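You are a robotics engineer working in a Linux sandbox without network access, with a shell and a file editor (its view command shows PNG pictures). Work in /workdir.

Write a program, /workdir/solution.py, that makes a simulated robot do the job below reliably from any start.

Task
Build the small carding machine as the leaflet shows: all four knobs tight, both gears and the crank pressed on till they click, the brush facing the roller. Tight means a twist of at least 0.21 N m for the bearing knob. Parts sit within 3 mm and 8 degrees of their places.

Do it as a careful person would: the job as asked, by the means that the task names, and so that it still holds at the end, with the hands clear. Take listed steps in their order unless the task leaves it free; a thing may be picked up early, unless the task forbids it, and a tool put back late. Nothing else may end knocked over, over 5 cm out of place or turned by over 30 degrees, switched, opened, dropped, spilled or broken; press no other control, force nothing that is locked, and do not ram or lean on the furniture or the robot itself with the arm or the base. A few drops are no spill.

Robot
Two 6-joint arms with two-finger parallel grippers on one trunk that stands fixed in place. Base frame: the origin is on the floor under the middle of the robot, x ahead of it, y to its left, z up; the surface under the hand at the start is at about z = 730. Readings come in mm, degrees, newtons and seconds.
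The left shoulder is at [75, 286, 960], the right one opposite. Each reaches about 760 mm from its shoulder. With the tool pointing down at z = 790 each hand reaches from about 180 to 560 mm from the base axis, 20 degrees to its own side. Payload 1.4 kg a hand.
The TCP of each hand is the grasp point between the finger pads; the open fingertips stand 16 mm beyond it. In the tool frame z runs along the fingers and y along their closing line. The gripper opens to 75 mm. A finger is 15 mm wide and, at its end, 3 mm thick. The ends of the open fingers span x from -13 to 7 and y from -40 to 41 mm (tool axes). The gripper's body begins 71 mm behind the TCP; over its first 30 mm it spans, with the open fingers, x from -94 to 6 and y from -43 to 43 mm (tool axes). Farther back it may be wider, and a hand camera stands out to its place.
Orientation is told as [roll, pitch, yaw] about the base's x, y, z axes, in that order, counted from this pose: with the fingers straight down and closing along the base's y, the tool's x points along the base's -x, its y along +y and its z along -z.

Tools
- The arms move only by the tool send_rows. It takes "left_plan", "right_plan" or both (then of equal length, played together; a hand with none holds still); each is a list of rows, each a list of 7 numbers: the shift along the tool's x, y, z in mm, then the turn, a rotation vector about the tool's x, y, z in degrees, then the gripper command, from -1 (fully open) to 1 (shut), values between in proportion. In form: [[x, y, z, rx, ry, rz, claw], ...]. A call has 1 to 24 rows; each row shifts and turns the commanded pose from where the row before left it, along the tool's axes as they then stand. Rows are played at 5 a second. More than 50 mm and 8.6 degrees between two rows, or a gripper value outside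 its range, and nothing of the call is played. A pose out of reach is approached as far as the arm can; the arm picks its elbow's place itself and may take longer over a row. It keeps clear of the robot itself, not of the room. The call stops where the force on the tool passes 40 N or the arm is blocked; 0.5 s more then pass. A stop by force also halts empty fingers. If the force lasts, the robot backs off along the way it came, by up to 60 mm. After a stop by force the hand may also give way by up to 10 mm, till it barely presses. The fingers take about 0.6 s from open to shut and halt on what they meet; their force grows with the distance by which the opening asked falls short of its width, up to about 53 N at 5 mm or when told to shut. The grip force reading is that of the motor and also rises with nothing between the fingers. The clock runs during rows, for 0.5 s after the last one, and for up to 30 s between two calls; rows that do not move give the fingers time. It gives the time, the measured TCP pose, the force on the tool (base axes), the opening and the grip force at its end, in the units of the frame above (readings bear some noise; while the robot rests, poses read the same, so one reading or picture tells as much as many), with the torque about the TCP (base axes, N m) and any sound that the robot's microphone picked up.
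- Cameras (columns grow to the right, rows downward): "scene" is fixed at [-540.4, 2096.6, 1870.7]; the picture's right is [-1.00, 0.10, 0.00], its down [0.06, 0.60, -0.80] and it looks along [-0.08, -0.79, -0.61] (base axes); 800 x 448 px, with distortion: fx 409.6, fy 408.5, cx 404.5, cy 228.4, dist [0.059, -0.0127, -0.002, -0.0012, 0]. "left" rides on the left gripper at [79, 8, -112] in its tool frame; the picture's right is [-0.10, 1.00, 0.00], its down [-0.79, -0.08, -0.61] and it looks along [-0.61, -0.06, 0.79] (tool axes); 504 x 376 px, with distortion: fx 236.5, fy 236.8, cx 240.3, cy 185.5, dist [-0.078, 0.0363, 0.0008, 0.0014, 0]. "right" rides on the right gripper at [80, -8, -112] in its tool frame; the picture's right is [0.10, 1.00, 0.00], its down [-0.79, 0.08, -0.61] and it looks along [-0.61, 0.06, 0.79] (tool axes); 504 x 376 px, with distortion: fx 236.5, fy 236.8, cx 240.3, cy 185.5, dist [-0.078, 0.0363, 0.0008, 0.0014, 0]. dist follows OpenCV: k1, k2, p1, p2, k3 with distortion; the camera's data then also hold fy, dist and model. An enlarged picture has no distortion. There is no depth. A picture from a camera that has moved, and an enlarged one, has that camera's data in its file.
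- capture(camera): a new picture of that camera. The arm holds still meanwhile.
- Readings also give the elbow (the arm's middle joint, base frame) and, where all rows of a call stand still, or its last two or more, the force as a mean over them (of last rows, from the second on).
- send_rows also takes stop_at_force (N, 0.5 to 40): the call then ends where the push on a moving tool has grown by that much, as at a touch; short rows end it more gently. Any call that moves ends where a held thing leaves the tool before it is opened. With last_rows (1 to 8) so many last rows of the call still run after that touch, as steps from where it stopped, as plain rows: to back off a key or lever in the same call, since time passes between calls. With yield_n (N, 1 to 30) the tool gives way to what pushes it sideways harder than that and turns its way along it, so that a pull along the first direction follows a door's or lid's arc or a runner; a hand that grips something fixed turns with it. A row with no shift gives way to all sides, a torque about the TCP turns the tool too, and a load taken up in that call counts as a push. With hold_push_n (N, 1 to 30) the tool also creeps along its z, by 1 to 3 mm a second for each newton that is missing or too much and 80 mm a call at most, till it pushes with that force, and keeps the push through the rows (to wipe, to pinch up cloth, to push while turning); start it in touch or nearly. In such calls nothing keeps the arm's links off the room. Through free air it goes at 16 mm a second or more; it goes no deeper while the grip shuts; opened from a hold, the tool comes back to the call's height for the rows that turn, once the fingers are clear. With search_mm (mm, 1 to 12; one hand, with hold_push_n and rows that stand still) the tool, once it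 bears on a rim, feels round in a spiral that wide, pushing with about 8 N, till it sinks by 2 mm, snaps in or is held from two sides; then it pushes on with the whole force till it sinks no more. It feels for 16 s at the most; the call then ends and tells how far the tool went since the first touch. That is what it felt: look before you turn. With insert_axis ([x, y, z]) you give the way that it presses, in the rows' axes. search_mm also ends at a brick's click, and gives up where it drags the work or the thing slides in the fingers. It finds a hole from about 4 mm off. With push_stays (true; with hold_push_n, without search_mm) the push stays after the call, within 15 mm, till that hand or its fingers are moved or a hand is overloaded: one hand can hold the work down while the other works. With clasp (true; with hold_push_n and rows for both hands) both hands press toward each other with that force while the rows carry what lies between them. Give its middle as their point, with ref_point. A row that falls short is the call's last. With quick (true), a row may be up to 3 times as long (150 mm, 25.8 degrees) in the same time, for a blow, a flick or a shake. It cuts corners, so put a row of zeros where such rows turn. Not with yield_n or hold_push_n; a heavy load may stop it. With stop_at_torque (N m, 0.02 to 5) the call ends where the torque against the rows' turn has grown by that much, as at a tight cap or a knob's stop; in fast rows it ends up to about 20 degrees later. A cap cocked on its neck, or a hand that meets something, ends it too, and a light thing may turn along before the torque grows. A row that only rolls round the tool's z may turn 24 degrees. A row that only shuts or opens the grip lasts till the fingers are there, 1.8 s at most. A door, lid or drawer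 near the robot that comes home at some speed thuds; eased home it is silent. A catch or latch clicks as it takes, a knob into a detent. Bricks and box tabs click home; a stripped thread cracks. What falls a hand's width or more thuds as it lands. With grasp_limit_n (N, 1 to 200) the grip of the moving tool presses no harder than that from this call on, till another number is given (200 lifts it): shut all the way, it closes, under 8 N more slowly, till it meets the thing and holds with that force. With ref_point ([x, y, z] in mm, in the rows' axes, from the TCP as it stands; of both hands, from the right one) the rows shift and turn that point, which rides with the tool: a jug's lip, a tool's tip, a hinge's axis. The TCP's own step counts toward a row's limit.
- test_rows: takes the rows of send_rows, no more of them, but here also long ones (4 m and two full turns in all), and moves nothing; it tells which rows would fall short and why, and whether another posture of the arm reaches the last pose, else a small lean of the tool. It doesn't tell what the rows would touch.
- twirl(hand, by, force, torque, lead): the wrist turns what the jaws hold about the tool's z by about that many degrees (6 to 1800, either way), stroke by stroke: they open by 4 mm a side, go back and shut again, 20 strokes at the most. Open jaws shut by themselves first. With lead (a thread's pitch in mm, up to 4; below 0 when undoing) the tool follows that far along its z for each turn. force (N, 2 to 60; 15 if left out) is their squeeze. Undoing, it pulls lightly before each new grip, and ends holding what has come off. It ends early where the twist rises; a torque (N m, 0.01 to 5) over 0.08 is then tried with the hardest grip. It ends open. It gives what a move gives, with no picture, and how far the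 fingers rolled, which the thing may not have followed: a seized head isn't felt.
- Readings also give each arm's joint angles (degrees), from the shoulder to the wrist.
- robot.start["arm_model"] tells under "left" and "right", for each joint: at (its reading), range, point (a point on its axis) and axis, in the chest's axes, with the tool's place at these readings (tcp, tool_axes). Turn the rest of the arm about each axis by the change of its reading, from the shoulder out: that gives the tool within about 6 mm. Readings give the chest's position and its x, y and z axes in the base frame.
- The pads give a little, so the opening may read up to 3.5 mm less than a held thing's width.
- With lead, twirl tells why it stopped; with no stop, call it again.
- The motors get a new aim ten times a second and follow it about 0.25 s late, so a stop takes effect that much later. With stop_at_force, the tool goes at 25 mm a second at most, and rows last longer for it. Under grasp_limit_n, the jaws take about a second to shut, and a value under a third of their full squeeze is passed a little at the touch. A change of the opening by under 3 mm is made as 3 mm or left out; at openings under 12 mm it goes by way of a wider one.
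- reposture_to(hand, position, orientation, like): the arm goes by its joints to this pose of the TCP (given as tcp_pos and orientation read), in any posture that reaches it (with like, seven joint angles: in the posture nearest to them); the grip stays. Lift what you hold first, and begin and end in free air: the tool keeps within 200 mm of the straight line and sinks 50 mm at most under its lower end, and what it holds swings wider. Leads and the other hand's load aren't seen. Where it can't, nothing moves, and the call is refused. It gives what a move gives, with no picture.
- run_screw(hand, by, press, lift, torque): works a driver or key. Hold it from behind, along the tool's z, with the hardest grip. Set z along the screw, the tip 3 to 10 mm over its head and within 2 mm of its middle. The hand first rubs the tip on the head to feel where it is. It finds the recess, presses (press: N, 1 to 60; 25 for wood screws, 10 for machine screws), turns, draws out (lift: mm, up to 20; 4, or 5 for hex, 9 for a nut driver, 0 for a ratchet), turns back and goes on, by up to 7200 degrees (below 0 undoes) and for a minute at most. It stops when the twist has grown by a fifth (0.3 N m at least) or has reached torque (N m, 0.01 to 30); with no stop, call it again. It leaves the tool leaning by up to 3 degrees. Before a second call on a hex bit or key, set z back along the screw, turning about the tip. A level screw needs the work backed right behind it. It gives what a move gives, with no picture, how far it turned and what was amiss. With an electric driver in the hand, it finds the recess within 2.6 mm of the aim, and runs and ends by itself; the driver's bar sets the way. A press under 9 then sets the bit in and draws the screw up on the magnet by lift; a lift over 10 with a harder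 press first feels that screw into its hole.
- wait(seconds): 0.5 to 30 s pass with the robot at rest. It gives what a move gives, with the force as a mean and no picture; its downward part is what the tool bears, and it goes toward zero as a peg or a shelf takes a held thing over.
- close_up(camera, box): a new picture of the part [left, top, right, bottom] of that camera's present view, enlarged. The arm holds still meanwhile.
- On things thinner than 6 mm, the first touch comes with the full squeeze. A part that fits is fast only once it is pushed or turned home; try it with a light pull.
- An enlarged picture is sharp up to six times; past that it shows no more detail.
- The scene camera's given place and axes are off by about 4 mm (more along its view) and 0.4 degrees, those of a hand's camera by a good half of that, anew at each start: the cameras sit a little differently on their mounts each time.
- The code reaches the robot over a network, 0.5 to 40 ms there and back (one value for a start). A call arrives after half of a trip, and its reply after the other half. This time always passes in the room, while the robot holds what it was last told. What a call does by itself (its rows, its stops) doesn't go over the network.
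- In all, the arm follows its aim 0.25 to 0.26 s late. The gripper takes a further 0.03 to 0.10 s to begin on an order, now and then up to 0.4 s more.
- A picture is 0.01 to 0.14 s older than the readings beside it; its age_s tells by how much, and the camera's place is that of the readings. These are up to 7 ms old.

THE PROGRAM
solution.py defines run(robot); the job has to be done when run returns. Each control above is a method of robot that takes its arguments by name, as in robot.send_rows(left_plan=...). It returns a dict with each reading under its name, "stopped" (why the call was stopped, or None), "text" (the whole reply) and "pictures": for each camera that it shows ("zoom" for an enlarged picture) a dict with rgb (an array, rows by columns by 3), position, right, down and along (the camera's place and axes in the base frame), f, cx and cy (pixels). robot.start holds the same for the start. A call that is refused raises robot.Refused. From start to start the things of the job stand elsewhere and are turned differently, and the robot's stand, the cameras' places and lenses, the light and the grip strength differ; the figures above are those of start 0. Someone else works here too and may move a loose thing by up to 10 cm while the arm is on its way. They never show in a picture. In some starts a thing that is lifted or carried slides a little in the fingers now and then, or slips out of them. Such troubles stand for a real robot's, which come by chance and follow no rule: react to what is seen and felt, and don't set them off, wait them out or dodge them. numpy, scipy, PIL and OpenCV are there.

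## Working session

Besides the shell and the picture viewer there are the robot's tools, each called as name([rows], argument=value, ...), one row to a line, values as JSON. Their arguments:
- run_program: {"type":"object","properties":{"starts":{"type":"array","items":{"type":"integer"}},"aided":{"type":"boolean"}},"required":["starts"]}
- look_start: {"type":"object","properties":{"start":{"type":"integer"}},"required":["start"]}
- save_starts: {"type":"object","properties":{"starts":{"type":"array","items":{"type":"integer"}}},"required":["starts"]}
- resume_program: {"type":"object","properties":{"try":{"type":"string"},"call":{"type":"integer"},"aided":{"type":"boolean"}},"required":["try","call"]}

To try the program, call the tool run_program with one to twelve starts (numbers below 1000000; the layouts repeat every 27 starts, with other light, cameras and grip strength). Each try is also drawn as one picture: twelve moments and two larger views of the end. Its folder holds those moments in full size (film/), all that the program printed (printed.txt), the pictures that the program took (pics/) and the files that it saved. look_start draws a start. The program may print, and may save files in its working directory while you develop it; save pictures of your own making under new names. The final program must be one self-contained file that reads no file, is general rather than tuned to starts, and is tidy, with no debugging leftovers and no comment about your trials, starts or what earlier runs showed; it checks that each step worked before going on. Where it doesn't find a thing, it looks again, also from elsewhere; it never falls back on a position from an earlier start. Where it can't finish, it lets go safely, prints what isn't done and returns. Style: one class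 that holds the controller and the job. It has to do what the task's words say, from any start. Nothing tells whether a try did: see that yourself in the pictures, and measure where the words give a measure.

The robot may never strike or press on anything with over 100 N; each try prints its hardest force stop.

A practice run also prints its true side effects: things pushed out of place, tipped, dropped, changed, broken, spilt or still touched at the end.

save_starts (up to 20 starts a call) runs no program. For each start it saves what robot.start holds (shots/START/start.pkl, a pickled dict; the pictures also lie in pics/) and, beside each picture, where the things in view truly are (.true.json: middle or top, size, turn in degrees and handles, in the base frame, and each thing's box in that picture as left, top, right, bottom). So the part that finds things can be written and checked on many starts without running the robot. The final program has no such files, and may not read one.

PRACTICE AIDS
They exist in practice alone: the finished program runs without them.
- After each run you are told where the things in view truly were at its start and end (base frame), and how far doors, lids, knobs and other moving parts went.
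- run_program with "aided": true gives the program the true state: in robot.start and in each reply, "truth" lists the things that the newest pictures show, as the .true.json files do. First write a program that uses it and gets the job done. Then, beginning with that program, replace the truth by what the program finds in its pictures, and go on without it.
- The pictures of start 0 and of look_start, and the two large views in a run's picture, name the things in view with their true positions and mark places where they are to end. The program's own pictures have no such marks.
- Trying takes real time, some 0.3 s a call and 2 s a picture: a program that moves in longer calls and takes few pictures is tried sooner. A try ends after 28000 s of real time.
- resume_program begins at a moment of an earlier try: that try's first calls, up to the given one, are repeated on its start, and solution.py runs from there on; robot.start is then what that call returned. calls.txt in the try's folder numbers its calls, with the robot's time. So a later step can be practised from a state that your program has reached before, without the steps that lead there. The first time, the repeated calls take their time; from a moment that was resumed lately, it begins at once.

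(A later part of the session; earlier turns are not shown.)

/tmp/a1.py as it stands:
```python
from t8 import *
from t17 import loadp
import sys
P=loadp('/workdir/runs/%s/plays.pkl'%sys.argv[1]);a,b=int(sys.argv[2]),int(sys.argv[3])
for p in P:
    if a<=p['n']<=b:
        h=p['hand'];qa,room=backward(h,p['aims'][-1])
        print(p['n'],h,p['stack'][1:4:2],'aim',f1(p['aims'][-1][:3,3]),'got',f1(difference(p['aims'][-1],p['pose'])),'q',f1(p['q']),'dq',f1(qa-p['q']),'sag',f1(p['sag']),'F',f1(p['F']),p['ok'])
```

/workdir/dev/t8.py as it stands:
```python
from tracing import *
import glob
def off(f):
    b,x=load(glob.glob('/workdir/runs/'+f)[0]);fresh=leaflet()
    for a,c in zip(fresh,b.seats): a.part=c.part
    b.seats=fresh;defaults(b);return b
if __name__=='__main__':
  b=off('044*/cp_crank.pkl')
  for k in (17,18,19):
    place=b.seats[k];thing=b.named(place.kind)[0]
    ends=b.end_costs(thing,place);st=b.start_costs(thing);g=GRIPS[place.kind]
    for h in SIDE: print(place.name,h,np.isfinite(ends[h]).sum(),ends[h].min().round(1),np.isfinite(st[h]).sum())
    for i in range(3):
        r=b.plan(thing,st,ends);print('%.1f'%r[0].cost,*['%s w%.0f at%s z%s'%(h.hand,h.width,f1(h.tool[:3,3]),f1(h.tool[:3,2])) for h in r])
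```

run_program(starts=[128,108,110,116,126,121,127,113,132,81,109,114])

```text
start 128: the program ran to its end; ended at 2456 s after 1642 calls; force stops 0; side effects: none; picture: runs/063_start128/film.png
truly, at the start (base frame, mm): feed chute middle [485.0, 125.0, 749.0], turned -90.0 degrees; bearing block middle [545.0, 378.0, 747.0], turned 0.0 degrees; bearing cap middle [545.0, -338.0, 746.0], turned 0.0 degrees; brass washer middle [410.0, -70.0, 749.0], turned -90.0 degrees; brass washer middle [410.0, -120.0, 749.0], turned -90.0 degrees; bearing block middle [614.0, 458.0, 747.0], turned 13.0 degrees; bearing cap middle [622.0, -439.0, 739.0], turned 180.0 degrees; brass washer middle [410.0, -170.0, 749.0], turned -90.0 degrees; brass washer middle [410.0, -220.0, 749.0], turned -90.0 degrees; large carding roller middle [617.0, 277.0, 798.0], turned -90.0 degrees; small carding roller middle [624.0, -243.0, 768.0], turned -90.0 degrees; packer brush middle [526.0, -132.0, 766.0], turned -84.0 degrees; batt pick middle [485.0, 25.0, 793.0], turned -90.0 degrees; bearing knob middle [366.0, 167.0, 746.0], turned 103.0 degrees; bearing knob middle [547.0, 80.0, 755.0], turned 72.0 degrees; bearing knob middle [412.0, 249.0, 755.0], turned 38.0 degrees
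truly, at the end (base frame, mm): feed chute middle [600.0, 142.0, 797.0], turned -86.0 degrees; bearing block middle [649.0, 23.0, 813.0], turned -86.0 degrees; bearing cap middle [649.0, 23.0, 828.0], turned 94.0 degrees; brass washer middle [562.0, 124.0, 837.0], turned -130.0 degrees; brass washer middle [641.0, 130.0, 837.0], turned -121.0 degrees; bearing block middle [568.0, 17.0, 813.0], turned -86.0 degrees; bearing cap middle [568.0, 17.0, 828.0], turned -86.0 degrees; brass washer middle [657.0, -85.0, 837.0], turned -133.0 degrees; brass washer middle [576.0, -91.0, 837.0], turned 16.0 degrees; large carding roller middle [599.0, -21.0, 821.0], turned -86.0 degrees; small carding roller middle [600.0, 60.0, 821.0], turned 94.0 degrees; packer brush middle [617.0, -99.0, 813.0], turned -85.0 degrees; batt pick middle [639.0, 194.0, 815.0], turned -71.0 degrees; bearing knob middle [577.0, -91.0, 855.0], turned 40.0 degrees; bearing knob middle [656.0, -85.0, 855.0], turned -11.0 degrees; bearing knob middle [562.0, 124.0, 855.0], turned 40.0 degrees
crank: the crank is stuck
The carding machine is built.

start 108: the program ran to its end; ended at 3059 s after 1919 calls; force stops 0; side effects: none; picture: runs/063_start108/film.png
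truly, at the start (base frame, mm): feed chute middle [385.0, 249.0, 749.0], turned -92.0 degrees; bearing block middle [606.0, 329.0, 747.0], turned -8.0 degrees; bearing cap middle [502.0, -372.0, 746.0], turned 3.0 degrees; brass washer middle [410.0, -120.0, 749.0], turned -90.0 degrees; brass washer middle [410.0, -170.0, 749.0], turned -90.0 degrees; bearing block middle [620.0, 430.0, 739.0], turned 0.0 degrees; bearing cap middle [505.0, -477.0, 744.0], turned 173.0 degrees; brass washer middle [410.0, -220.0, 749.0], turned -90.0 degrees; brass washer middle [410.0, -270.0, 749.0], turned -90.0 degrees; large carding roller middle [617.0, 227.0, 798.0], turned -90.0 degrees; small carding roller middle [624.0, -293.0, 768.0], turned -90.0 degrees; packer brush middle [459.0, 21.0, 766.0], turned 46.0 degrees; batt pick middle [485.0, -25.0, 793.0], turned -90.0 degrees; bearing knob middle [512.0, 207.0, 755.0], turned -162.0 degrees; bearing knob middle [360.0, 92.0, 746.0], turned 125.0 degrees; bearing knob middle [364.0, -141.0, 746.0], turned 175.0 degrees
truly, at the end (base frame, mm): feed chute middle [599.0, 93.0, 797.0], turned -86.0 degrees; bearing block middle [648.0, -26.0, 813.0], turned -86.0 degrees; bearing cap middle [567.0, -31.0, 828.0], turned 94.0 degrees; bearing block middle [567.0, -31.0, 813.0], turned -86.0 degrees; bearing cap middle [647.0, -25.0, 828.0], turned -86.0 degrees; brass washer middle [576.0, -138.0, 837.0], turned -65.0 degrees; large carding roller middle [598.0, -70.0, 821.0], turned -86.0 degrees; small carding roller middle [599.0, 12.0, 821.0], turned 94.0 degrees; packer brush middle [450.0, -415.0, 758.0], turned 1.0 degrees; batt pick middle [638.0, 145.0, 815.0], turned -53.0 degrees; bearing knob middle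 [576.0, -139.0, 855.0], turned -149.0 degrees; bearing knob middle [655.0, -134.0, 855.0], turned 92.0 degrees; bearing knob middle [640.0, 82.0, 855.0], turned -175.0 degrees; bearing knob middle [560.0, 76.0, 855.0], turned -55.0 degrees; large yellow gear middle [546.0, 8.0, 821.0], turned 94.0 degrees; small yellow gear middle [552.0, -73.0, 821.0], turned -86.0 degrees
large roller: stopped in row 19 (left hand): the held thing left the tool
large roller: the large roller is not seen in the fingers
far right knob: the frame is not where it was
crank: stopped in row 1 (left hand): the held thing left the tool
brush: the brush is not seen in the fingers
brush: the brush is not seen in the fingers
brush: the brush is not seen in the fingers
brush: the brush is not seen in the fingers
brush: the brush is not seen in the fingers
brush: the brush is not seen in the fingers
Stopped: the brush could not be fitted.
Not done: brush

start 110: the program ran to its end; ended at 2864 s after 1783 calls; force stops 0; side effects: none; picture: runs/063_start110/film.png
truly, at the start (base frame, mm): feed chute middle [499.0, 89.0, 749.0], turned 73.0 degrees; bearing block middle [545.0, 328.0, 747.0], turned 0.0 degrees; bearing cap middle [633.0, -417.0, 746.0], turned 1.0 degrees; brass washer middle [410.0, -120.0, 749.0], turned -90.0 degrees; brass washer middle [410.0, -170.0, 749.0], turned -90.0 degrees; bearing block middle [458.0, 424.0, 739.0], turned -3.0 degrees; bearing cap middle [476.0, -496.0, 739.0], turned -4.0 degrees; brass washer middle [410.0, -220.0, 749.0], turned -90.0 degrees; brass washer middle [410.0, -270.0, 749.0], turned -90.0 degrees; large carding roller middle [617.0, 227.0, 798.0], turned -90.0 degrees; small carding roller middle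 [624.0, -293.0, 768.0], turned -90.0 degrees; packer brush middle [441.0, -130.0, 768.0], turned -137.0 degrees; batt pick middle [485.0, -25.0, 793.0], turned -90.0 degrees; bearing knob middle [419.0, 225.0, 755.0], turned 32.0 degrees; bearing knob middle [367.0, 150.0, 746.0], turned -74.0 degrees; bearing knob middle [386.0, 38.0, 755.0], turned 87.0 degrees
truly, at the end (base frame, mm): feed chute middle [600.0, 92.0, 797.0], turned 93.0 degrees; bearing block middle [646.0, -28.0, 813.0], turned -87.0 degrees; bearing cap middle [646.0, -27.0, 828.0], turned 93.0 degrees; brass washer middle [573.0, -139.0, 837.0], turned -168.0 degrees; brass washer middle [652.0, -136.0, 837.0], turned -66.0 degrees; bearing block middle [566.0, -32.0, 813.0], turned -87.0 degrees; bearing cap middle [566.0, -32.0, 828.0], turned 93.0 degrees; brass washer middle [641.0, 80.0, 837.0], turned -109.0 degrees; brass washer middle [561.0, 75.0, 837.0], turned -101.0 degrees; large carding roller middle [596.0, -71.0, 821.0], turned -87.0 degrees; small carding roller middle [598.0, 10.0, 821.0], turned 93.0 degrees; packer brush middle [613.0, -148.0, 813.0], turned -87.0 degrees; batt pick middle [639.0, 144.0, 815.0], turned -56.0 degrees; bearing knob middle [573.0, -140.0, 855.0], turned -36.0 degrees; bearing knob middle [561.0, 75.0, 855.0], turned -157.0 degrees; bearing knob middle [653.0, -136.0, 855.0], turned 49.0 degrees
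large roller: stopped in row 10 (left hand): the held thing left the tool
large roller: the large roller is stuck
large roller: the large roller is stuck
far cap: the cap is not where it was
near right washer: the grip on the washer missed
large gear: stopped in row 12 (right hand): the held thing left the tool
crank: the crank is stuck
crank: there is no clear way for the right arm
The carding machine is built.

start 116: the program ran to its end; ended at 3023 s after 1893 calls; force stops 0; side effects: sampler brush on the floor; picture: runs/063_start116/film.png
truly, at the start (base frame, mm): feed chute middle [485.0, 75.0, 749.0], turned -90.0 degrees; bearing block middle [545.0, 328.0, 747.0], turned 0.0 degrees; bearing cap middle [545.0, -388.0, 746.0], turned 0.0 degrees; brass washer middle [410.0, -120.0, 749.0], turned -90.0 degrees; brass washer middle [410.0, -170.0, 749.0], turned -90.0 degrees; bearing block middle [625.0, 401.0, 747.0], turned -160.0 degrees; bearing cap middle [545.0, -436.0, 746.0], turned 0.0 degrees; brass washer middle [410.0, -220.0, 749.0], turned -90.0 degrees; brass washer middle [410.0, -270.0, 749.0], turned -90.0 degrees; large carding roller middle [617.0, 227.0, 798.0], turned -90.0 degrees; small carding roller middle [624.0, -293.0, 768.0], turned -90.0 degrees; packer brush middle [543.0, -115.0, 758.0], turned 14.0 degrees; batt pick middle [485.0, -25.0, 793.0], turned -90.0 degrees; bearing knob middle [513.0, 273.0, 755.0], turned 83.0 degrees; bearing knob middle [428.0, 244.0, 755.0], turned -142.0 degrees; bearing knob middle [379.0, 171.0, 755.0], turned 145.0 degrees
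truly, at the end (base frame, mm): feed chute middle [602.0, 91.0, 797.0], turned -87.0 degrees; bearing block middle [650.0, -28.0, 813.0], turned -87.0 degrees; bearing cap middle [649.0, -28.0, 828.0], turned 94.0 degrees; brass washer middle [644.0, 79.0, 837.0], turned -107.0 degrees; brass washer middle [564.0, 74.0, 837.0], turned -98.0 degrees; bearing block middle [569.0, -33.0, 813.0], turned 93.0 degrees; bearing cap middle [569.0, -33.0, 828.0], turned 93.0 degrees; brass washer middle [656.0, -136.0, 837.0], turned -146.0 degrees; brass washer middle [576.0, -141.0, 837.0], turned 73.0 degrees; large carding roller middle [599.0, -72.0, 821.0], turned -87.0 degrees; small carding roller middle [601.0, 10.0, 821.0], turned 93.0 degrees; packer brush middle [198.0, -621.0, 27.0], turned 116.0 degrees; batt pick middle [641.0, 144.0, 815.0], turned -57.0 degrees; bearing knob middle [576.0, -141.0, 855.0], turned 91.0 degrees; bearing knob middle [563.0, 75.0, 855.0], turned 145.0 degrees; bearing knob middle [656.0, -136.0, 855.0], turned 89.0 degrees
large roller: stopped in row 16 (left hand): the held thing left the tool
large roller: the large roller is stuck
brush: the brush is not seen in the fingers
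brush: the brush is not seen in the fingers
brush: the brush is not seen in the fingers
brush: the brush is not to be seen
brush: no brush is to be seen
brush: no brush is to be seen
Stopped: the brush could not be fitted.
Not done: brush

start 126: the program ran to its end; ended at 826 s after 575 calls; force stops 0; side effects: sampler knob0 is still touched; picture: runs/063_start126/film.png
truly, at the start (base frame, mm): feed chute middle [527.0, 253.0, 749.0], turned 17.0 degrees; bearing block middle [595.0, 478.0, 747.0], turned 0.0 degrees; bearing cap middle [595.0, -238.0, 746.0], turned 0.0 degrees; brass washer middle [460.0, 30.0, 749.0], turned -90.0 degrees; brass washer middle [460.0, -20.0, 749.0], turned -90.0 degrees; bearing block middle [547.0, 535.0, 747.0], turned 179.0 degrees; bearing cap middle [552.0, -332.0, 744.0], turned 12.0 degrees; brass washer middle [460.0, -70.0, 749.0], turned -90.0 degrees; brass washer middle [460.0, -120.0, 749.0], turned -90.0 degrees; large carding roller middle [667.0, 378.0, 798.0], turned -90.0 degrees; small carding roller middle [674.0, -142.0, 768.0], turned -90.0 degrees; packer brush middle [486.0, 77.0, 758.0], turned -31.0 degrees; batt pick middle [535.0, 125.0, 793.0], turned -90.0 degrees; bearing knob middle [562.0, 45.0, 752.0], turned 61.0 degrees; bearing knob middle [448.0, 372.0, 755.0], turned -30.0 degrees; bearing knob middle [413.0, 218.0, 746.0], turned 19.0 degrees
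truly, at the end (base frame, mm): feed chute middle [574.0, 214.0, 797.0], turned -59.0 degrees; bearing block middle [603.0, 88.0, 813.0], turned -59.0 degrees; bearing cap middle [603.0, 88.0, 828.0], turned 121.0 degrees; brass washer middle [460.0, 30.0, 749.0], turned -90.0 degrees; brass washer middle [460.0, -20.0, 749.0], turned -90.0 degrees; bearing block middle [672.0, 129.0, 813.0], turned 121.0 degrees; bearing cap middle [672.0, 129.0, 828.0], turned 121.0 degrees; brass washer middle [460.0, -70.0, 749.0], turned -90.0 degrees; brass washer middle [460.0, -120.0, 749.0], turned -90.0 degrees; large carding roller middle [647.0, 68.0, 821.0], turned -59.0 degrees; small carding roller middle [611.0, 139.0, 821.0], turned 121.0 degrees; packer brush middle [486.0, 77.0, 758.0], turned -33.0 degrees; batt pick middle [535.0, 125.0, 793.0], turned -90.0 degrees; bearing knob middle [272.0, 326.0, 1007.0], turned 39.0 degrees; bearing knob middle [448.0, 372.0, 755.0], turned -30.0 degrees; bearing knob middle [413.0, 218.0, 746.0], turned 19.0 degrees
far left washer: there is no free spot for the knob
far left washer: there is no free spot for the knob
far left washer: there is no free spot for the knob
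far left washer: there is no free spot for the knob
far left washer: there is no free spot for the knob
far left washer: there is no free spot for the knob
Stopped: the far left washer could not be fitted.
Not done: far left washer, near left washer, far right washer, near right washer, far left knob, far right knob, near left knob, near right knob, large gear, small gear, crank, pick, brush

start 121: the program ran to its end; ended at 2232 s after 1425 calls; force stops 0; side effects: none; picture: runs/063_start121/film.png
truly, at the start (base frame, mm): feed chute middle [435.0, 175.0, 749.0], turned -90.0 degrees; bearing block middle [495.0, 428.0, 747.0], turned 0.0 degrees; bearing cap middle [534.0, -262.0, 746.0], turned 5.0 degrees; brass washer middle [360.0, -20.0, 749.0], turned -90.0 degrees; brass washer middle [360.0, -70.0, 749.0], turned -90.0 degrees; bearing block middle [495.0, 476.0, 747.0], turned 0.0 degrees; bearing cap middle [544.0, -347.0, 746.0], turned 1.0 degrees; brass washer middle [360.0, -120.0, 749.0], turned -90.0 degrees; brass washer middle [360.0, -170.0, 749.0], turned -90.0 degrees; large carding roller middle [567.0, 328.0, 798.0], turned -90.0 degrees; small carding roller middle [574.0, -192.0, 768.0], turned -90.0 degrees; packer brush middle [449.0, 6.0, 763.0], turned 126.0 degrees; batt pick middle [435.0, 75.0, 793.0], turned -90.0 degrees; bearing knob middle [498.0, -93.0, 755.0], turned 91.0 degrees; bearing knob middle [379.0, 296.0, 755.0], turned -139.0 degrees; bearing knob middle [474.0, -163.0, 755.0], turned 177.0 degrees
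truly, at the end (base frame, mm): feed chute middle [556.0, 188.0, 797.0], turned -90.0 degrees; bearing block middle [597.0, 65.0, 813.0], turned -90.0 degrees; bearing cap middle [596.0, 66.0, 828.0], turned 90.0 degrees; brass washer middle [516.0, 173.0, 837.0], turned 91.0 degrees; brass washer middle [596.0, 175.0, 837.0], turned 169.0 degrees; bearing block middle [516.0, 65.0, 813.0], turned -90.0 degrees; bearing cap middle [516.0, 65.0, 828.0], turned 90.0 degrees; brass washer middle [517.0, -43.0, 837.0], turned -89.0 degrees; brass washer middle [598.0, -42.0, 837.0], turned 11.0 degrees; large carding roller middle [544.0, 25.0, 821.0], turned -90.0 degrees; small carding roller middle [550.0, 106.0, 821.0], turned 91.0 degrees; packer brush middle [557.0, -53.0, 813.0], turned -88.0 degrees; batt pick middle [597.0, 238.0, 815.0], turned -60.0 degrees; bearing knob middle [598.0, -42.0, 855.0], turned 42.0 degrees; bearing knob middle [516.0, 173.0, 855.0], turned 42.0 degrees; bearing knob middle [518.0, -43.0, 855.0], turned -155.0 degrees
The carding machine is built.

start 127: the program ran to its end; ended at 2408 s after 1532 calls; force stops 0; side effects: none; picture: runs/063_start127/film.png
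truly, at the start (base frame, mm): feed chute middle [435.0, 275.0, 749.0], turned -90.0 degrees; bearing block middle [495.0, 528.0, 747.0], turned 0.0 degrees; bearing cap middle [495.0, -188.0, 746.0], turned 0.0 degrees; brass washer middle [360.0, 80.0, 749.0], turned -90.0 degrees; brass washer middle [360.0, 30.0, 749.0], turned -90.0 degrees; bearing block middle [586.0, 571.0, 747.0], turned 2.0 degrees; bearing cap middle [577.0, -250.0, 746.0], turned 170.0 degrees; brass washer middle [360.0, -20.0, 749.0], turned -90.0 degrees; brass washer middle [360.0, -70.0, 749.0], turned -90.0 degrees; large carding roller middle [567.0, 427.0, 798.0], turned -90.0 degrees; small carding roller middle [574.0, -93.0, 768.0], turned -90.0 degrees; packer brush middle [436.0, 102.0, 756.0], turned 86.0 degrees; batt pick middle [435.0, 175.0, 793.0], turned -90.0 degrees; bearing knob middle [383.0, 458.0, 755.0], turned -79.0 degrees; bearing knob middle [475.0, 180.0, 755.0], turned -10.0 degrees; bearing knob middle [474.0, -26.0, 755.0], turned 45.0 degrees
truly, at the end (base frame, mm): feed chute middle [555.0, 292.0, 797.0], turned 91.0 degrees; bearing block middle [515.0, 169.0, 813.0], turned -90.0 degrees; bearing cap middle [595.0, 169.0, 828.0], turned 90.0 degrees; brass washer middle [516.0, 277.0, 837.0], turned 117.0 degrees; brass washer middle [597.0, 62.0, 837.0], turned -119.0 degrees; bearing block middle [596.0, 169.0, 813.0], turned -90.0 degrees; bearing cap middle [516.0, 170.0, 828.0], turned -90.0 degrees; brass washer middle [517.0, 60.0, 837.0], turned -130.0 degrees; brass washer middle [596.0, 278.0, 837.0], turned -82.0 degrees; large carding roller middle [543.0, 129.0, 821.0], turned -89.0 degrees; small carding roller middle [549.0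, 210.0, 821.0], turned 91.0 degrees; packer brush middle [556.0, 51.0, 813.0], turned -88.0 degrees; batt pick middle [597.0, 342.0, 815.0], turned -45.0 degrees; bearing knob middle [597.0, 61.0, 855.0], turned -133.0 degrees; bearing knob middle [595.0, 277.0, 855.0], turned -56.0 degrees; bearing knob middle [515.0, 277.0, 855.0], turned 31.0 degrees
near right knob: the knob is not where it was
The carding machine is built.

start 113: the program ran to its end; ended at 1199 s after 675 calls; force stops 0; side effects: none; picture: runs/063_start113/film.png
truly, at the start (base frame, mm): feed chute middle [435.0, 175.0, 749.0], turned -90.0 degrees; bearing block middle [345.0, 410.0, 747.0], turned 93.0 degrees; bearing cap middle [495.0, -288.0, 746.0], turned 0.0 degrees; brass washer middle [360.0, -20.0, 749.0], turned -90.0 degrees; brass washer middle [360.0, -70.0, 749.0], turned -90.0 degrees; bearing block middle [462.0, 509.0, 747.0], turned -125.0 degrees; bearing cap middle [559.0, -323.0, 746.0], turned 179.0 degrees; brass washer middle [360.0, -120.0, 749.0], turned -90.0 degrees; brass washer middle [360.0, -170.0, 749.0], turned -90.0 degrees; large carding roller middle [567.0, 327.0, 798.0], turned -90.0 degrees; small carding roller middle [574.0, -193.0, 768.0], turned -90.0 degrees; packer brush middle [491.0, 40.0, 758.0], turned 6.0 degrees; batt pick middle [435.0, 75.0, 793.0], turned -90.0 degrees; bearing knob middle [362.0, 203.0, 755.0], turned -139.0 degrees; bearing knob middle [496.0, -98.0, 755.0], turned 155.0 degrees; bearing knob middle [354.0, 90.0, 755.0], turned 149.0 degrees
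truly, at the end (base frame, mm): feed chute middle [505.0, 177.0, 797.0], turned -79.0 degrees; bearing block middle [345.0, 410.0, 747.0], turned 93.0 degrees; bearing cap middle [495.0, -288.0, 746.0], turned 0.0 degrees; brass washer middle [360.0, -20.0, 749.0], turned -90.0 degrees; brass washer middle [360.0, -70.0, 749.0], turned -90.0 degrees; bearing block middle [569.0, 64.0, 813.0], turned 102.0 degrees; bearing cap middle [559.0, -323.0, 746.0], turned 179.0 degrees; brass washer middle [360.0, -120.0, 749.0], turned -90.0 degrees; brass washer middle [360.0, -170.0, 749.0], turned -90.0 degrees; large carding roller middle [567.0, 327.0, 798.0], turned -90.0 degrees; small carding roller middle [573.0, -193.0, 768.0], turned -90.0 degrees; packer brush middle [491.0, 410.0, 758.0], turned -13.0 degrees; batt pick middle [435.0, 75.0, 793.0], turned -90.0 degrees; bearing knob middle [362.0, 203.0, 755.0], turned -139.0 degrees; bearing knob middle [409.0, 25.0, 755.0], turned -153.0 degrees; bearing knob middle [354.0, 90.0, 755.0], turned 149.0 degrees
near block: no block is to be seen
near block: no block is to be seen
near block: no block is to be seen
near block: no block is to be seen
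near block: no block is to be seen
near block: no block is to be seen
Stopped: the near block could not be fitted.
Not done: near block, large roller, small roller, far cap, near cap, far left washer, near left washer, far right washer, near right washer, far left knob, far right knob, near left knob, near right knob, large gear, small gear, crank, pick, brush

start 132: the program ran to its end; ended at 2259 s after 1493 calls; force stops 0; side effects: none; picture: runs/063_start132/film.png
truly, at the start (base frame, mm): feed chute middle [435.0, 125.0, 749.0], turned -90.0 degrees; bearing block middle [495.0, 378.0, 747.0], turned 0.0 degrees; bearing cap middle [566.0, -313.0, 746.0], turned -174.0 degrees; brass washer middle [360.0, -70.0, 749.0], turned -90.0 degrees; brass washer middle [360.0, -120.0, 749.0], turned -90.0 degrees; bearing block middle [495.0, 426.0, 747.0], turned 0.0 degrees; bearing cap middle [495.0, -386.0, 746.0], turned 0.0 degrees; brass washer middle [360.0, -170.0, 749.0], turned -90.0 degrees; brass washer middle [360.0, -220.0, 749.0], turned -90.0 degrees; large carding roller middle [567.0, 277.0, 798.0], turned -90.0 degrees; small carding roller middle [574.0, -243.0, 768.0], turned -90.0 degrees; packer brush middle [485.0, -55.0, 756.0], turned -121.0 degrees; batt pick middle [435.0, 25.0, 793.0], turned -90.0 degrees; bearing knob middle [349.0, 137.0, 755.0], turned -2.0 degrees; bearing knob middle [490.0, -13.0, 755.0], turned 40.0 degrees; bearing knob middle [337.0, 230.0, 755.0], turned -22.0 degrees
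truly, at the end (base frame, mm): feed chute middle [552.0, 142.0, 797.0], turned -89.0 degrees; bearing block middle [513.0, 19.0, 813.0], turned -89.0 degrees; bearing cap middle [513.0, 19.0, 828.0], turned -89.0 degrees; brass washer middle [512.0, 127.0, 837.0], turned 131.0 degrees; brass washer middle [593.0, 128.0, 837.0], turned -111.0 degrees; bearing block middle [594.0, 20.0, 813.0], turned -89.0 degrees; bearing cap middle [593.0, 20.0, 828.0], turned 91.0 degrees; brass washer middle [595.0, -87.0, 837.0], turned -109.0 degrees; brass washer middle [515.0, -88.0, 837.0], turned -88.0 degrees; large carding roller middle [541.0, -21.0, 821.0], turned -90.0 degrees; small carding roller middle [547.0, 60.0, 821.0], turned 90.0 degrees; packer brush middle [555.0, -99.0, 813.0], turned -89.0 degrees; batt pick middle [593.0, 192.0, 815.0], turned -74.0 degrees; bearing knob middle [595.0, -88.0, 855.0], turned -66.0 degrees; bearing knob middle [592.0, 128.0, 855.0], turned -43.0 degrees; bearing knob middle [512.0, 127.0, 855.0], turned -11.0 degrees
The carding machine is built.

start 81: the program ran to its end; ended at 808 s after 497 calls; force stops 0; side effects: none; picture: runs/063_start81/film.png
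truly, at the start (base frame, mm): feed chute middle [385.0, 249.0, 749.0], turned -92.0 degrees; bearing block middle [606.0, 329.0, 747.0], turned -7.0 degrees; bearing cap middle [502.0, -372.0, 746.0], turned 3.0 degrees; brass washer middle [410.0, -120.0, 749.0], turned -90.0 degrees; brass washer middle [410.0, -170.0, 749.0], turned -90.0 degrees; bearing block middle [620.0, 430.0, 739.0], turned 0.0 degrees; bearing cap middle [505.0, -477.0, 744.0], turned 173.0 degrees; brass washer middle [410.0, -220.0, 749.0], turned -90.0 degrees; brass washer middle [410.0, -270.0, 749.0], turned -90.0 degrees; large carding roller middle [617.0, 228.0, 798.0], turned -90.0 degrees; small carding roller middle [624.0, -292.0, 768.0], turned -90.0 degrees; packer brush middle [459.0, 21.0, 766.0], turned 46.0 degrees; batt pick middle [485.0, -25.0, 793.0], turned -90.0 degrees; bearing knob middle [360.0, 92.0, 746.0], turned 125.0 degrees; bearing knob middle [364.0, -141.0, 746.0], turned 175.0 degrees; bearing knob middle [527.0, -204.0, 755.0], turned -111.0 degrees
truly, at the end (base frame, mm): feed chute middle [531.0, 72.0, 797.0], turned -68.0 degrees; bearing block middle [613.0, -27.0, 813.0], turned -68.0 degrees; bearing cap middle [502.0, -372.0, 746.0], turned 3.0 degrees; brass washer middle [410.0, -120.0, 749.0], turned -90.0 degrees; brass washer middle [410.0, -170.0, 749.0], turned -90.0 degrees; bearing block middle [539.0, -57.0, 813.0], turned -68.0 degrees; bearing cap middle [505.0, -477.0, 744.0], turned 173.0 degrees; brass washer middle [410.0, -220.0, 749.0], turned -90.0 degrees; brass washer middle [410.0, -270.0, 749.0], turned -90.0 degrees; large carding roller middle [616.0, 232.0, 801.0], turned -76.0 degrees; small carding roller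 middle [623.0, -292.0, 768.0], turned -90.0 degrees; packer brush middle [437.0, 472.0, 757.0], turned 102.0 degrees; batt pick middle [485.0, -25.0, 793.0], turned -90.0 degrees; bearing knob middle [512.0, 207.0, 755.0], turned -162.0 degrees; bearing knob middle [360.0, 92.0, 746.0], turned 125.0 degrees; bearing knob middle [364.0, -141.0, 746.0], turned 175.0 degrees
large roller: stopped in row 12 (left hand): the held thing left the tool
large roller: the left arm would be stretched too far
large roller: stopped in row 17 (left hand): the held thing left the tool
large roller: the large roller is stuck
large roller: the large roller is stuck
large roller: the large roller is stuck
Stopped: the large roller could not be fitted.
Not done: large roller, small roller, far cap, near cap, far left washer, near left washer, far right washer, near right washer, far left knob, far right knob, near left knob, near right knob, large gear, small gear, crank, pick, brush

start 109: the program ran to its end; ended at 2036 s after 1301 calls; force stops 0; side effects: none; picture: runs/063_start109/film.png
truly, at the start (base frame, mm): feed chute middle [361.0, 179.0, 749.0], turned 0.0 degrees; bearing block middle [395.0, 478.0, 747.0], turned 0.0 degrees; bearing cap middle [395.0, -238.0, 746.0], turned 0.0 degrees; brass washer middle [260.0, 30.0, 749.0], turned -90.0 degrees; brass washer middle [260.0, -20.0, 749.0], turned -90.0 degrees; bearing block middle [384.0, 559.0, 747.0], turned -2.0 degrees; bearing cap middle [395.0, -286.0, 746.0], turned 0.0 degrees; brass washer middle [260.0, -70.0, 749.0], turned -90.0 degrees; brass washer middle [260.0, -120.0, 749.0], turned -90.0 degrees; large carding roller middle [467.0, 378.0, 798.0], turned -90.0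 degrees; small carding roller middle [474.0, -142.0, 768.0], turned -90.0 degrees; packer brush middle [332.0, 46.0, 756.0], turned 37.0 degrees; batt pick middle [335.0, 125.0, 793.0], turned -90.0 degrees; bearing knob middle [251.0, 392.0, 755.0], turned 120.0 degrees; bearing knob middle [252.0, 323.0, 755.0], turned 139.0 degrees; bearing knob middle [395.0, 245.0, 755.0], turned -97.0 degrees
truly, at the end (base frame, mm): feed chute middle [486.0, 228.0, 797.0], turned 90.0 degrees; bearing block middle [446.0, 105.0, 813.0], turned -90.0 degrees; bearing cap middle [445.0, 105.0, 828.0], turned 90.0 degrees; brass washer middle [526.0, 213.0, 837.0], turned -89.0 degrees; brass washer middle [446.0, 213.0, 837.0], turned 90.0 degrees; bearing block middle [526.0, 105.0, 813.0], turned -90.0 degrees; bearing cap middle [525.0, 105.0, 828.0], turned 90.0 degrees; brass washer middle [446.0, -3.0, 837.0], turned -91.0 degrees; brass washer middle [526.0, -4.0, 837.0], turned -91.0 degrees; large carding roller middle [473.0, 64.0, 821.0], turned -90.0 degrees; small carding roller middle [480.0, 145.0, 821.0], turned -90.0 degrees; packer brush middle [486.0, -13.0, 813.0], turned -90.0 degrees; batt pick middle [527.0, 277.0, 815.0], turned -60.0 degrees; bearing knob middle [446.0, 213.0, 855.0], turned 109.0 degrees; bearing knob middle [526.0, -3.0, 855.0], turned 54.0 degrees; bearing knob middle [526.0, 213.0, 855.0], turned -101.0 degrees
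The carding machine is built.

start 114: the program ran to its end; ended at 2036 s after 1299 calls; force stops 0; side effects: none; picture: runs/063_start114/film.png
truly, at the start (base frame, mm): feed chute middle [385.0, 225.0, 749.0], turned -90.0 degrees; bearing block middle [445.0, 478.0, 747.0], turned 0.0 degrees; bearing cap middle [569.0, -237.0, 746.0], turned 175.0 degrees; brass washer middle [310.0, 30.0, 749.0], turned -90.0 degrees; brass washer middle [310.0, -20.0, 749.0], turned -90.0 degrees; bearing block middle [386.0, 553.0, 747.0], turned 7.0 degrees; bearing cap middle [379.0, -315.0, 746.0], turned -100.0 degrees; brass washer middle [310.0, -70.0, 749.0], turned -90.0 degrees; brass washer middle [310.0, -120.0, 749.0], turned -90.0 degrees; large carding roller middle [517.0, 378.0, 798.0], turned -90.0 degrees; small carding roller middle [524.0, -142.0, 768.0], turned -90.0 degrees; packer brush middle [434.0, 24.0, 763.0], turned 48.0 degrees; batt pick middle [385.0, 125.0, 793.0], turned -90.0 degrees; bearing knob middle [328.0, 167.0, 755.0], turned -178.0 degrees; bearing knob middle [289.0, 429.0, 755.0], turned 4.0 degrees; bearing knob middle [335.0, 356.0, 755.0], turned 46.0 degrees
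truly, at the end (base frame, mm): feed chute middle [508.0, 229.0, 797.0], turned -85.0 degrees; bearing block middle [561.0, 110.0, 813.0], turned -84.0 degrees; bearing cap middle [481.0, 102.0, 828.0], turned -84.0 degrees; brass washer middle [550.0, 217.0, 837.0], turned -125.0 degrees; brass washer middle [471.0, 210.0, 837.0], turned 136.0 degrees; bearing block middle [481.0, 102.0, 813.0], turned -84.0 degrees; bearing cap middle [560.0, 110.0, 828.0], turned -84.0 degrees; brass washer middle [491.0, -5.0, 837.0], turned -105.0 degrees; brass washer middle [571.0, 3.0, 837.0], turned -99.0 degrees; large carding roller middle [512.0, 65.0, 821.0], turned -85.0 degrees; small carding roller middle [511.0, 146.0, 821.0], turned 95.0 degrees; packer brush middle [533.0, -11.0, 813.0], turned -84.0 degrees; batt pick middle [546.0, 282.0, 815.0], turned -84.0 degrees; bearing knob middle [550.0, 218.0, 855.0], turned 119.0 degrees; bearing knob middle [470.0, 210.0, 855.0], turned -103.0 degrees; bearing knob middle [492.0, -5.0, 855.0], turned 17.0 degrees
The carding machine is built.
```

```bash
cd /workdir; cat > v.sh <<'EOF'
#!/bin/bash
# v.sh RUN FROM TO
sed -n "$2,$3p" /workdir/runs/$1/log.txt | grep -v "CHECKPOINT\|real \|offset short" | sed -E 's/ cam (\[[^]]*\] ?)+//; s/  +\|/ |/g; s/  +/ /g; s/\[0.0 0.0 0.0 0.0 0.0 0.0\]//g' | cut -c1-${4:-140}
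EOF
chmod +x v.sh; for s in 128 108 110 116 81 121 127 132; do echo == $s; n=$(grep -n "CHECKPOINT large roller$" runs/063_start$s/log.txt | cut -d: -f1); m=$(grep -n "CHECKPOINT small roller$" runs/063_start$s/log.txt | cut -d: -f1); ./v.sh 063_start$s $n ${m:-2000} | grep "plan\|fingers left 0\|drawn\|TROUBLE\|find large" | head -12; done
```

```text
== 128
 284 399 plan large roller 14.6 left at[0.0 2.7 43.5] z[0.0 -0.3 -0.9]
 297 415 fingers left 0 -> 65.3
 299 420 fingers left 0 -> 54.3
 299 420 drawn out large roller by [-12.2 -0.1 52.8] F [-2.4 -0.1 -4.2] lag 17.2
 300 420 plan large roller 2.5 left at[-0.2 5.5 52.1] z[0.1 -0.5 -0.9]
== 108
 295 420 plan large roller 11.3 left at[0.0 19.2 37.8] z[0.0 -0.9 -0.5]
 308 436 fingers left 0 -> 61.8
 309 441 TROUBLE stopped in row 19 (left hand): the held thing left the tool
 320 464 find large roller False 0.38 [633.4 219.5 792.2] up [-0.2 0.0 1.0]
 324 474 find large roller False 0.13 [633.4 219.5 792.2] up [-0.2 0.0 1.0]
 340 499 find large roller True 0.77 [617.0 230.9 801.0] up [0.0 -0.7 0.7]
 344 509 find large roller True 0.66 [616.7 231.1 801.0] up [0.0 -0.7 0.7]
 344 509 plan large roller 10.5 left at[0.0 43.5 -6.3] z[0.0 -1.0 0.0]
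 354 525 fingers left 0 -> 54.6
 355 529 drawn out large roller by [1.9 0.3 63.5] F [1.6 -0.6 -3.9] lag 1.2
 356 529 plan large roller 2.9 left at[-0.0 43.3 -7.0] z[0.0 -1.0 0.0]
 384 553 TROUBLE the large roller is not seen in the fingers
== 110
 294 413 plan large roller 11.7 left at[0.0 6.9 40.0] z[0.0 -0.9 -0.5]
 307 429 fingers left 0 -> 64.3
 308 432 TROUBLE stopped in row 10 (left hand): the held thing left the tool
 320 458 find large roller False 0.30 [626.0 224.0 842.8] up [-0.2 -0.0 1.0]
 324 468 find large roller False 0.14 [626.0 224.0 842.8] up [-0.2 -0.0 1.0]
 340 492 find large roller True 0.78 [617.5 230.7 800.7] up [0.1 -0.3 -0.9]
 344 502 find large roller True 0.71 [617.4 230.5 800.7] up [0.1 -0.3 -0.9]
 344 502 plan large roller 7.7 left at[0.0 3.1 -28.7] z[0.0 0.6 0.8]
 358 522 fingers left 0 -> 54.4
 362 532 TROUBLE the large roller is stuck
 373 554 find large roller True 0.80 [617.6 230.5 801.0] up [0.1 -0.3 -1.0]
 373 554 plan large roller 19.7 left at[0.0 3.1 -28.7] z[0.0 0.6 0.8]
== 116
 286 426 plan large roller 11.6 left at[0.0 30.1 31.6] z[0.0 -0.9 -0.5]
 298 442 fingers left 0 -> 61.5
 299 447 TROUBLE stopped in row 16 (left hand): the held thing left the tool
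 311 471 find large roller False 0.40 [631.3 217.5 838.8] up [-0.2 0.0 1.0]
 315 479 find large roller True 0.68 [619.1 232.7 800.8] up [-0.0 0.3 -0.9]
 319 489 find large roller True 0.76 [618.5 232.1 802.0] up [0.1 -0.2 -1.0]
 319 489 plan large roller 8.0 left at[0.0 -13.4 -28.7] z[0.0 0.6 0.8]
 331 508 fingers left 0 -> 54.8
 335 518 TROUBLE the large roller is stuck
 346 541 find large roller True 0.78 [617.3 230.6 801.2] up [0.1 -0.2 -1.0]
 346 541 plan large roller 16.9 left at[0.0 -27.1 -34.5] z[0.0 0.5 0.9]
 359 562 fingers left 0 -> 54.8
== 81
 316 456 plan large roller 11.3 left at[0.0 19.2 37.8] z[0.0 -0.9 -0.5]
 328 471 fingers left 0 -> 62.7
 329 475 TROUBLE stopped in row 12 (left hand): the held thing left the tool
 341 500 find large roller False 0.14 [631.4 220.5 838.1] up [-0.2 -0.0 1.0]
 345 509 find large roller True 0.60 [620.4 231.7 798.3] up [-0.1 1.0 -0.2]
 349 521 find large roller True 0.61 [619.1 229.8 801.0] up [-0.1 1.0 -0.2]
 349 521 plan large roller 13.3 left at[0.0 -28.8 2.0] z[0.0 0.6 -0.8]
 366 545 fingers left 0 -> 57.9
 366 545 TROUBLE the left arm would be stretched too far
 378 571 find large roller True 0.79 [615.5 227.6 797.9] up [0.0 -0.3 -1.0]
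 378 571 plan large roller 24.2 left at[0.0 -17.5 -40.0] z[0.0 0.6 0.8]
 389 590 fingers left 0 -> 61.4
== 121
 242 357 plan large roller 6.3 left at[0.0 -35.5 14.3] z[0.0 0.0 -1.0]
 260 376 fingers left 0 -> 54.2
 261 380 drawn out large roller by [-1.5 -0.6 62.1] F [-0.9 -0.2 -4.5] lag 2.5
 262 380 plan large roller 1.3 left at[-0.2 -35.6 16.6] z[0.0 -0.0 -1.0]
== 127
 259 378 plan large roller 6.2 left at[0.0 -4.0 42.9] z[0.0 0.5 -0.9]
 276 396 fingers left 0 -> 54.8
 277 400 drawn out large roller by [-0.6 -1.5 61.1] F [9.0 0.3 -3.4] lag 3.6
 278 400 plan large roller 0.8 left at[0.1 -3.2 44.3] z[0.0 0.5 -0.9]
== 132
 296 420 plan large roller 7.0 left at[0.0 -28.4 25.5] z[0.0 -0.3 -0.9]
 313 438 fingers left 0 -> 54.5
 314 442 drawn out large roller by [0.9 -0.7 63.3] F [-1.6 0.2 -3.2] lag 1.4
 315 442 plan large roller 1.3 left at[-0.6 -28.7 22.5] z[0.0 -0.4 -0.9]
```

```bash
cd /workdir/dev; export PYTHONPATH=/workdir/dev:$PYTHONPATH; sed -i "s/'sag',f1(p\['sag'\]),//" /tmp/a1.py; python3 /tmp/a1.py 063_start110 357 361 | cut -c1-200; python3 /tmp/a1.py 063_start116 330 334 | cut -c1-200;  python3 /tmp/a1.py 063_start116 358 362 | cut -c1-200; python3 /tmp/a1.py 063_start81 388 393 | cut -c1-200; cd ..; grep "find large\|large roller by" runs/063_start110/log.txt | tail -3; n=$(grep -n "^ 356 " runs/063_start110/log.txt | head -1| cut -d: -f1); ./v.sh 063_start110 $((n-3)) $((n+4))
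```

```text
357 left ['trace', 'settle'] aim [624.6 236.3 832.2] got [-1.0 0.5 -3.8 -0.3 0.4 -0.1] q [-5.4 60.9 58.9 38.6 33.1 -73.1] dq [0.1 -0.5 -0.0 0.0 0.3 0.0] F [-1.0 0.5 -0.6] True
358 left ['fingers', 'f'] aim [624.6 236.3 832.2] got [-2.4 1.7 -1.2 -0.2 0.4 0.2] q [-5.5 60.1 59.8 38.3 33.3 -73.0] dq [0.2 0.3 -0.9 0.3 0.1 -0.1] F [2.1 1.4 1.6] True
359 left ['trace', 'draw_out'] aim [629.1 232.9 919.8] got [-8.6 8.4 -80.4 7.0 4.8 0.0] q [-4.6 60.4 54.3 47.0 38.4 -77.1] dq [-0.8 -5.7 -3.0 1.6 -7.2 3.5] F [6.1 -1.8 -17.4] True
360 left ['trace', 'draw_out'] aim [631.9 233.1 855.2] got [-11.6 7.1 -21.0 1.9 3.7 0.3] q [-5.8 59.9 59.0 40.7 33.3 -75.4] dq [0.4 -1.4 0.0 -3.6 -2.1 1.8] F [0.5 3.9 -1.0] True
361 left ['fingers', 'f'] aim [631.9 233.1 855.2] got [-6.3 4.4 -12.7 0.7 2.2 0.4] q [-5.7 59.3 59.3 38.6 32.1 -74.2] dq [0.3 -0.8 -0.3 -1.5 -0.9 0.6] F [0.9 0.9 -0.7] True
330 left ['trace', 'settle'] aim [627.9 244.7 825.0] got [0.5 0.4 1.6 -0.3 0.0 -0.0] q [-4.3 59.7 58.7 39.9 40.8 -77.0] dq [0.1 -0.2 0.6 -0.5 0.4 0.1] F [-1.7 -0.6 -0.1] True
331 left ['fingers', 'f'] aim [627.9 244.7 825.0] got [-1.8 1.8 2.5 -0.3 0.5 -0.1] q [-4.5 59.5 58.6 40.8 40.7 -77.3] dq [0.3 -0.0 0.7 -1.4 0.5 0.4] F [-1.5 0.8 1.6] True
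332 left ['trace', 'draw_out'] aim [632.7 241.4 911.8] got [-6.4 7.6 -74.3 6.7 4.5 -0.0] q [-3.5 60.9 51.2 49.9 45.6 -80.2] dq [-0.9 -5.7 -2.4 2.2 -6.7 2.4] F [12.0 -1.1 -15.9] True
333 left ['trace', 'draw_out'] aim [635.4 241.8 847.1] got [-10.1 5.7 -16.4 1.2 3.3 -0.0] q [-4.8 60.1 56.6 43.6 40.1 -79.1] dq [0.4 -1.6 0.8 -3.5 -1.2 1.3] F [5.4 5.6 1.2] True
334 left ['fingers', 'f'] aim [635.4 241.8 847.1] got [-5.6 3.0 -11.5 0.6 2.1 0.3] q [-4.6 59.4 57.4 41.4 39.7 -78.0] dq [0.2 -0.9 0.0 -1.3 -0.8 0.2] F [1.8 1.0 -1.2] True
358 left ['trace', 'settle'] aim [626.2 260.0 833.7] got [0.0 -0.5 -4.1 0.1 0.5 0.2] q [-3.1 58.3 56.9 45.2 50.9 -81.4] dq [-0.1 -0.7 0.5 -0.2 -0.2 -0.3] F [2.1 0.4 0.0] True
359 left ['fingers', 'f'] aim [626.2 260.0 833.7] got [-3.0 0.0 -2.3 0.2 0.9 0.3] q [-3.1 57.6 57.7 45.3 51.1 -81.3] dq [-0.1 0.0 -0.3 -0.3 -0.4 -0.4] F [-0.1 0.8 0.1] True
360 left ['trace', 'draw_out'] aim [631.0 255.4 919.2] got [-9.2 6.4 -29.7 2.5 4.5 0.8] q [-3.1 56.0 47.0 58.5 51.7 -81.9] dq [-0.1 -2.3 -0.5 -1.7 -2.9 0.1] F [-0.7 -0.6 -3.7] True
362 left ['trace', 'get_clear'] aim [629.2 256.8 928.0] got [-7.6 3.4 -22.7 1.9 3.4 0.7] q [-2.9 55.9 43.7 61.7 51.8 -82.1] dq [-0.3 -1.3 -1.3 -0.7 -2.3 -0.2] F [-9.1 -1.2 -5.1] True
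388 left ['trace', 'settle'] aim [626.2 254.1 837.6] got [-0.3 1.1 0.4 -0.1 -0.2 0.0] q [-7.0 57.2 63.8 35.1 34.4 -77.3] dq [0.2 0.3 -0.5 0.5 0.2 -0.0] F [-1.6 -0.3 -0.3] True
389 left ['fingers', 'f'] aim [626.2 254.1 837.6] got [0.1 0.8 -0.4 -0.4 -0.2 -0.0] q [-7.0 57.5 63.6 35.1 34.2 -77.3] dq [0.2 0.0 -0.3 0.5 0.4 -0.0] F [-0.5 0.4 0.5] True
390 left ['trace', 'draw_out'] aim [633.4 248.7 927.2] got [0.1 -0.6 -6.5 0.2 0.2 0.0] q [-6.6 53.0 54.4 45.9 32.3 -77.7] dq [-0.1 -0.3 -0.8 1.0 -0.3 -0.1] F [-6.7 -2.4 -1.9] None
391 left ['fingers', 'recover'] aim [633.5 248.1 920.7] got [0.6 -0.3 1.8 0.0 -0.3 0.0] q [-6.6 53.0 54.1 46.0 32.3 -77.7] dq [-0.0 0.1 0.2 0.0 -0.0 -0.1] F [-0.7 -0.1 -0.6] True
392 left ['follow', 'rest'] aim [283.0 317.3 1012.7] got [2.1 -1.5 1.6 -0.0 -0.3 -0.1] q [-3.7 -17.5 111.2 67.4 88.7 -6.5] dq [-0.3 -0.2 0.4 0.0 0.0 -0.3] F [2.0 0.8 1.7] True
393 right ['follow', 'rest'] aim [254.7 -325.7 1008.3] got [2.5 1.8 5.0 -0.3 -0.5 -0.0] q [-5.7 -17.0 110.5 74.4 90.0 -5.3] dq [-0.8 -0.2 1.3 -0.6 -0.4 -0.7] F [0.7 0.5 0.2] True
 373   554   find large roller True 0.80 [617.6 230.5 801.0] up [0.1 -0.3 -1.0]
 401   611   find large roller True 0.81 [612.8 232.1 802.3] up [-0.0 0.4 -0.9]
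 412   632   drawn out large roller by [-0.2 1.2 55.2] F [-0.8 -0.6 -4.2] lag 9.4sed: invalid option -- '3'
Usage: sed [OPTION]... {script-only-if-no-other-script} [input-file]...

  -n, --quiet, --silent
                 suppress automatic printing of pattern space
      --debug
                 annotate program execution
  -e script, --expression=script
                 add the script to the commands to be executed
  -f script-file, --file=script-file
                 add the contents of script-file to the commands to be executed
  --follow-symlinks
                 follow symlinks when processing in place
  -i[SUFFIX], --in-place[=SUFFIX]
                 edit files in place (makes backup if SUFFIX supplied)
  -l N, --line-length=N
                 specify the desired line-wrap length for the 'l' command
  --posix
                 disable all GNU extensions.
  -E, -r, --regexp-extended
                 use extended regular expressions in the script
                 (for portability use POSIX -E).
  -s, --separate
                 consider files as separate rather than as a single,
                 continuous long stream.
      --sandbox
                 operate in sandbox mode (disable e/r/w commands).
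  -u, --unbuffered
                 load minimal amounts of data from the input files and flush
                 the output buffers more often
  -z, --null-data
                 separate lines by NUL characters
      --help     display this help and exit
      --version  output version information and exit

If no -e, --expression, -f, or --file option is given, then the first
non-option argument is taken as the sed script to interpret.  All
remaining arguments are names of input files; if no input files are
specified, then the standard input is read.

GNU sed home page: <https://www.gnu.org/software/sed/>.
General help using GNU software: <https://www.gnu.org/gethelp/>.
```

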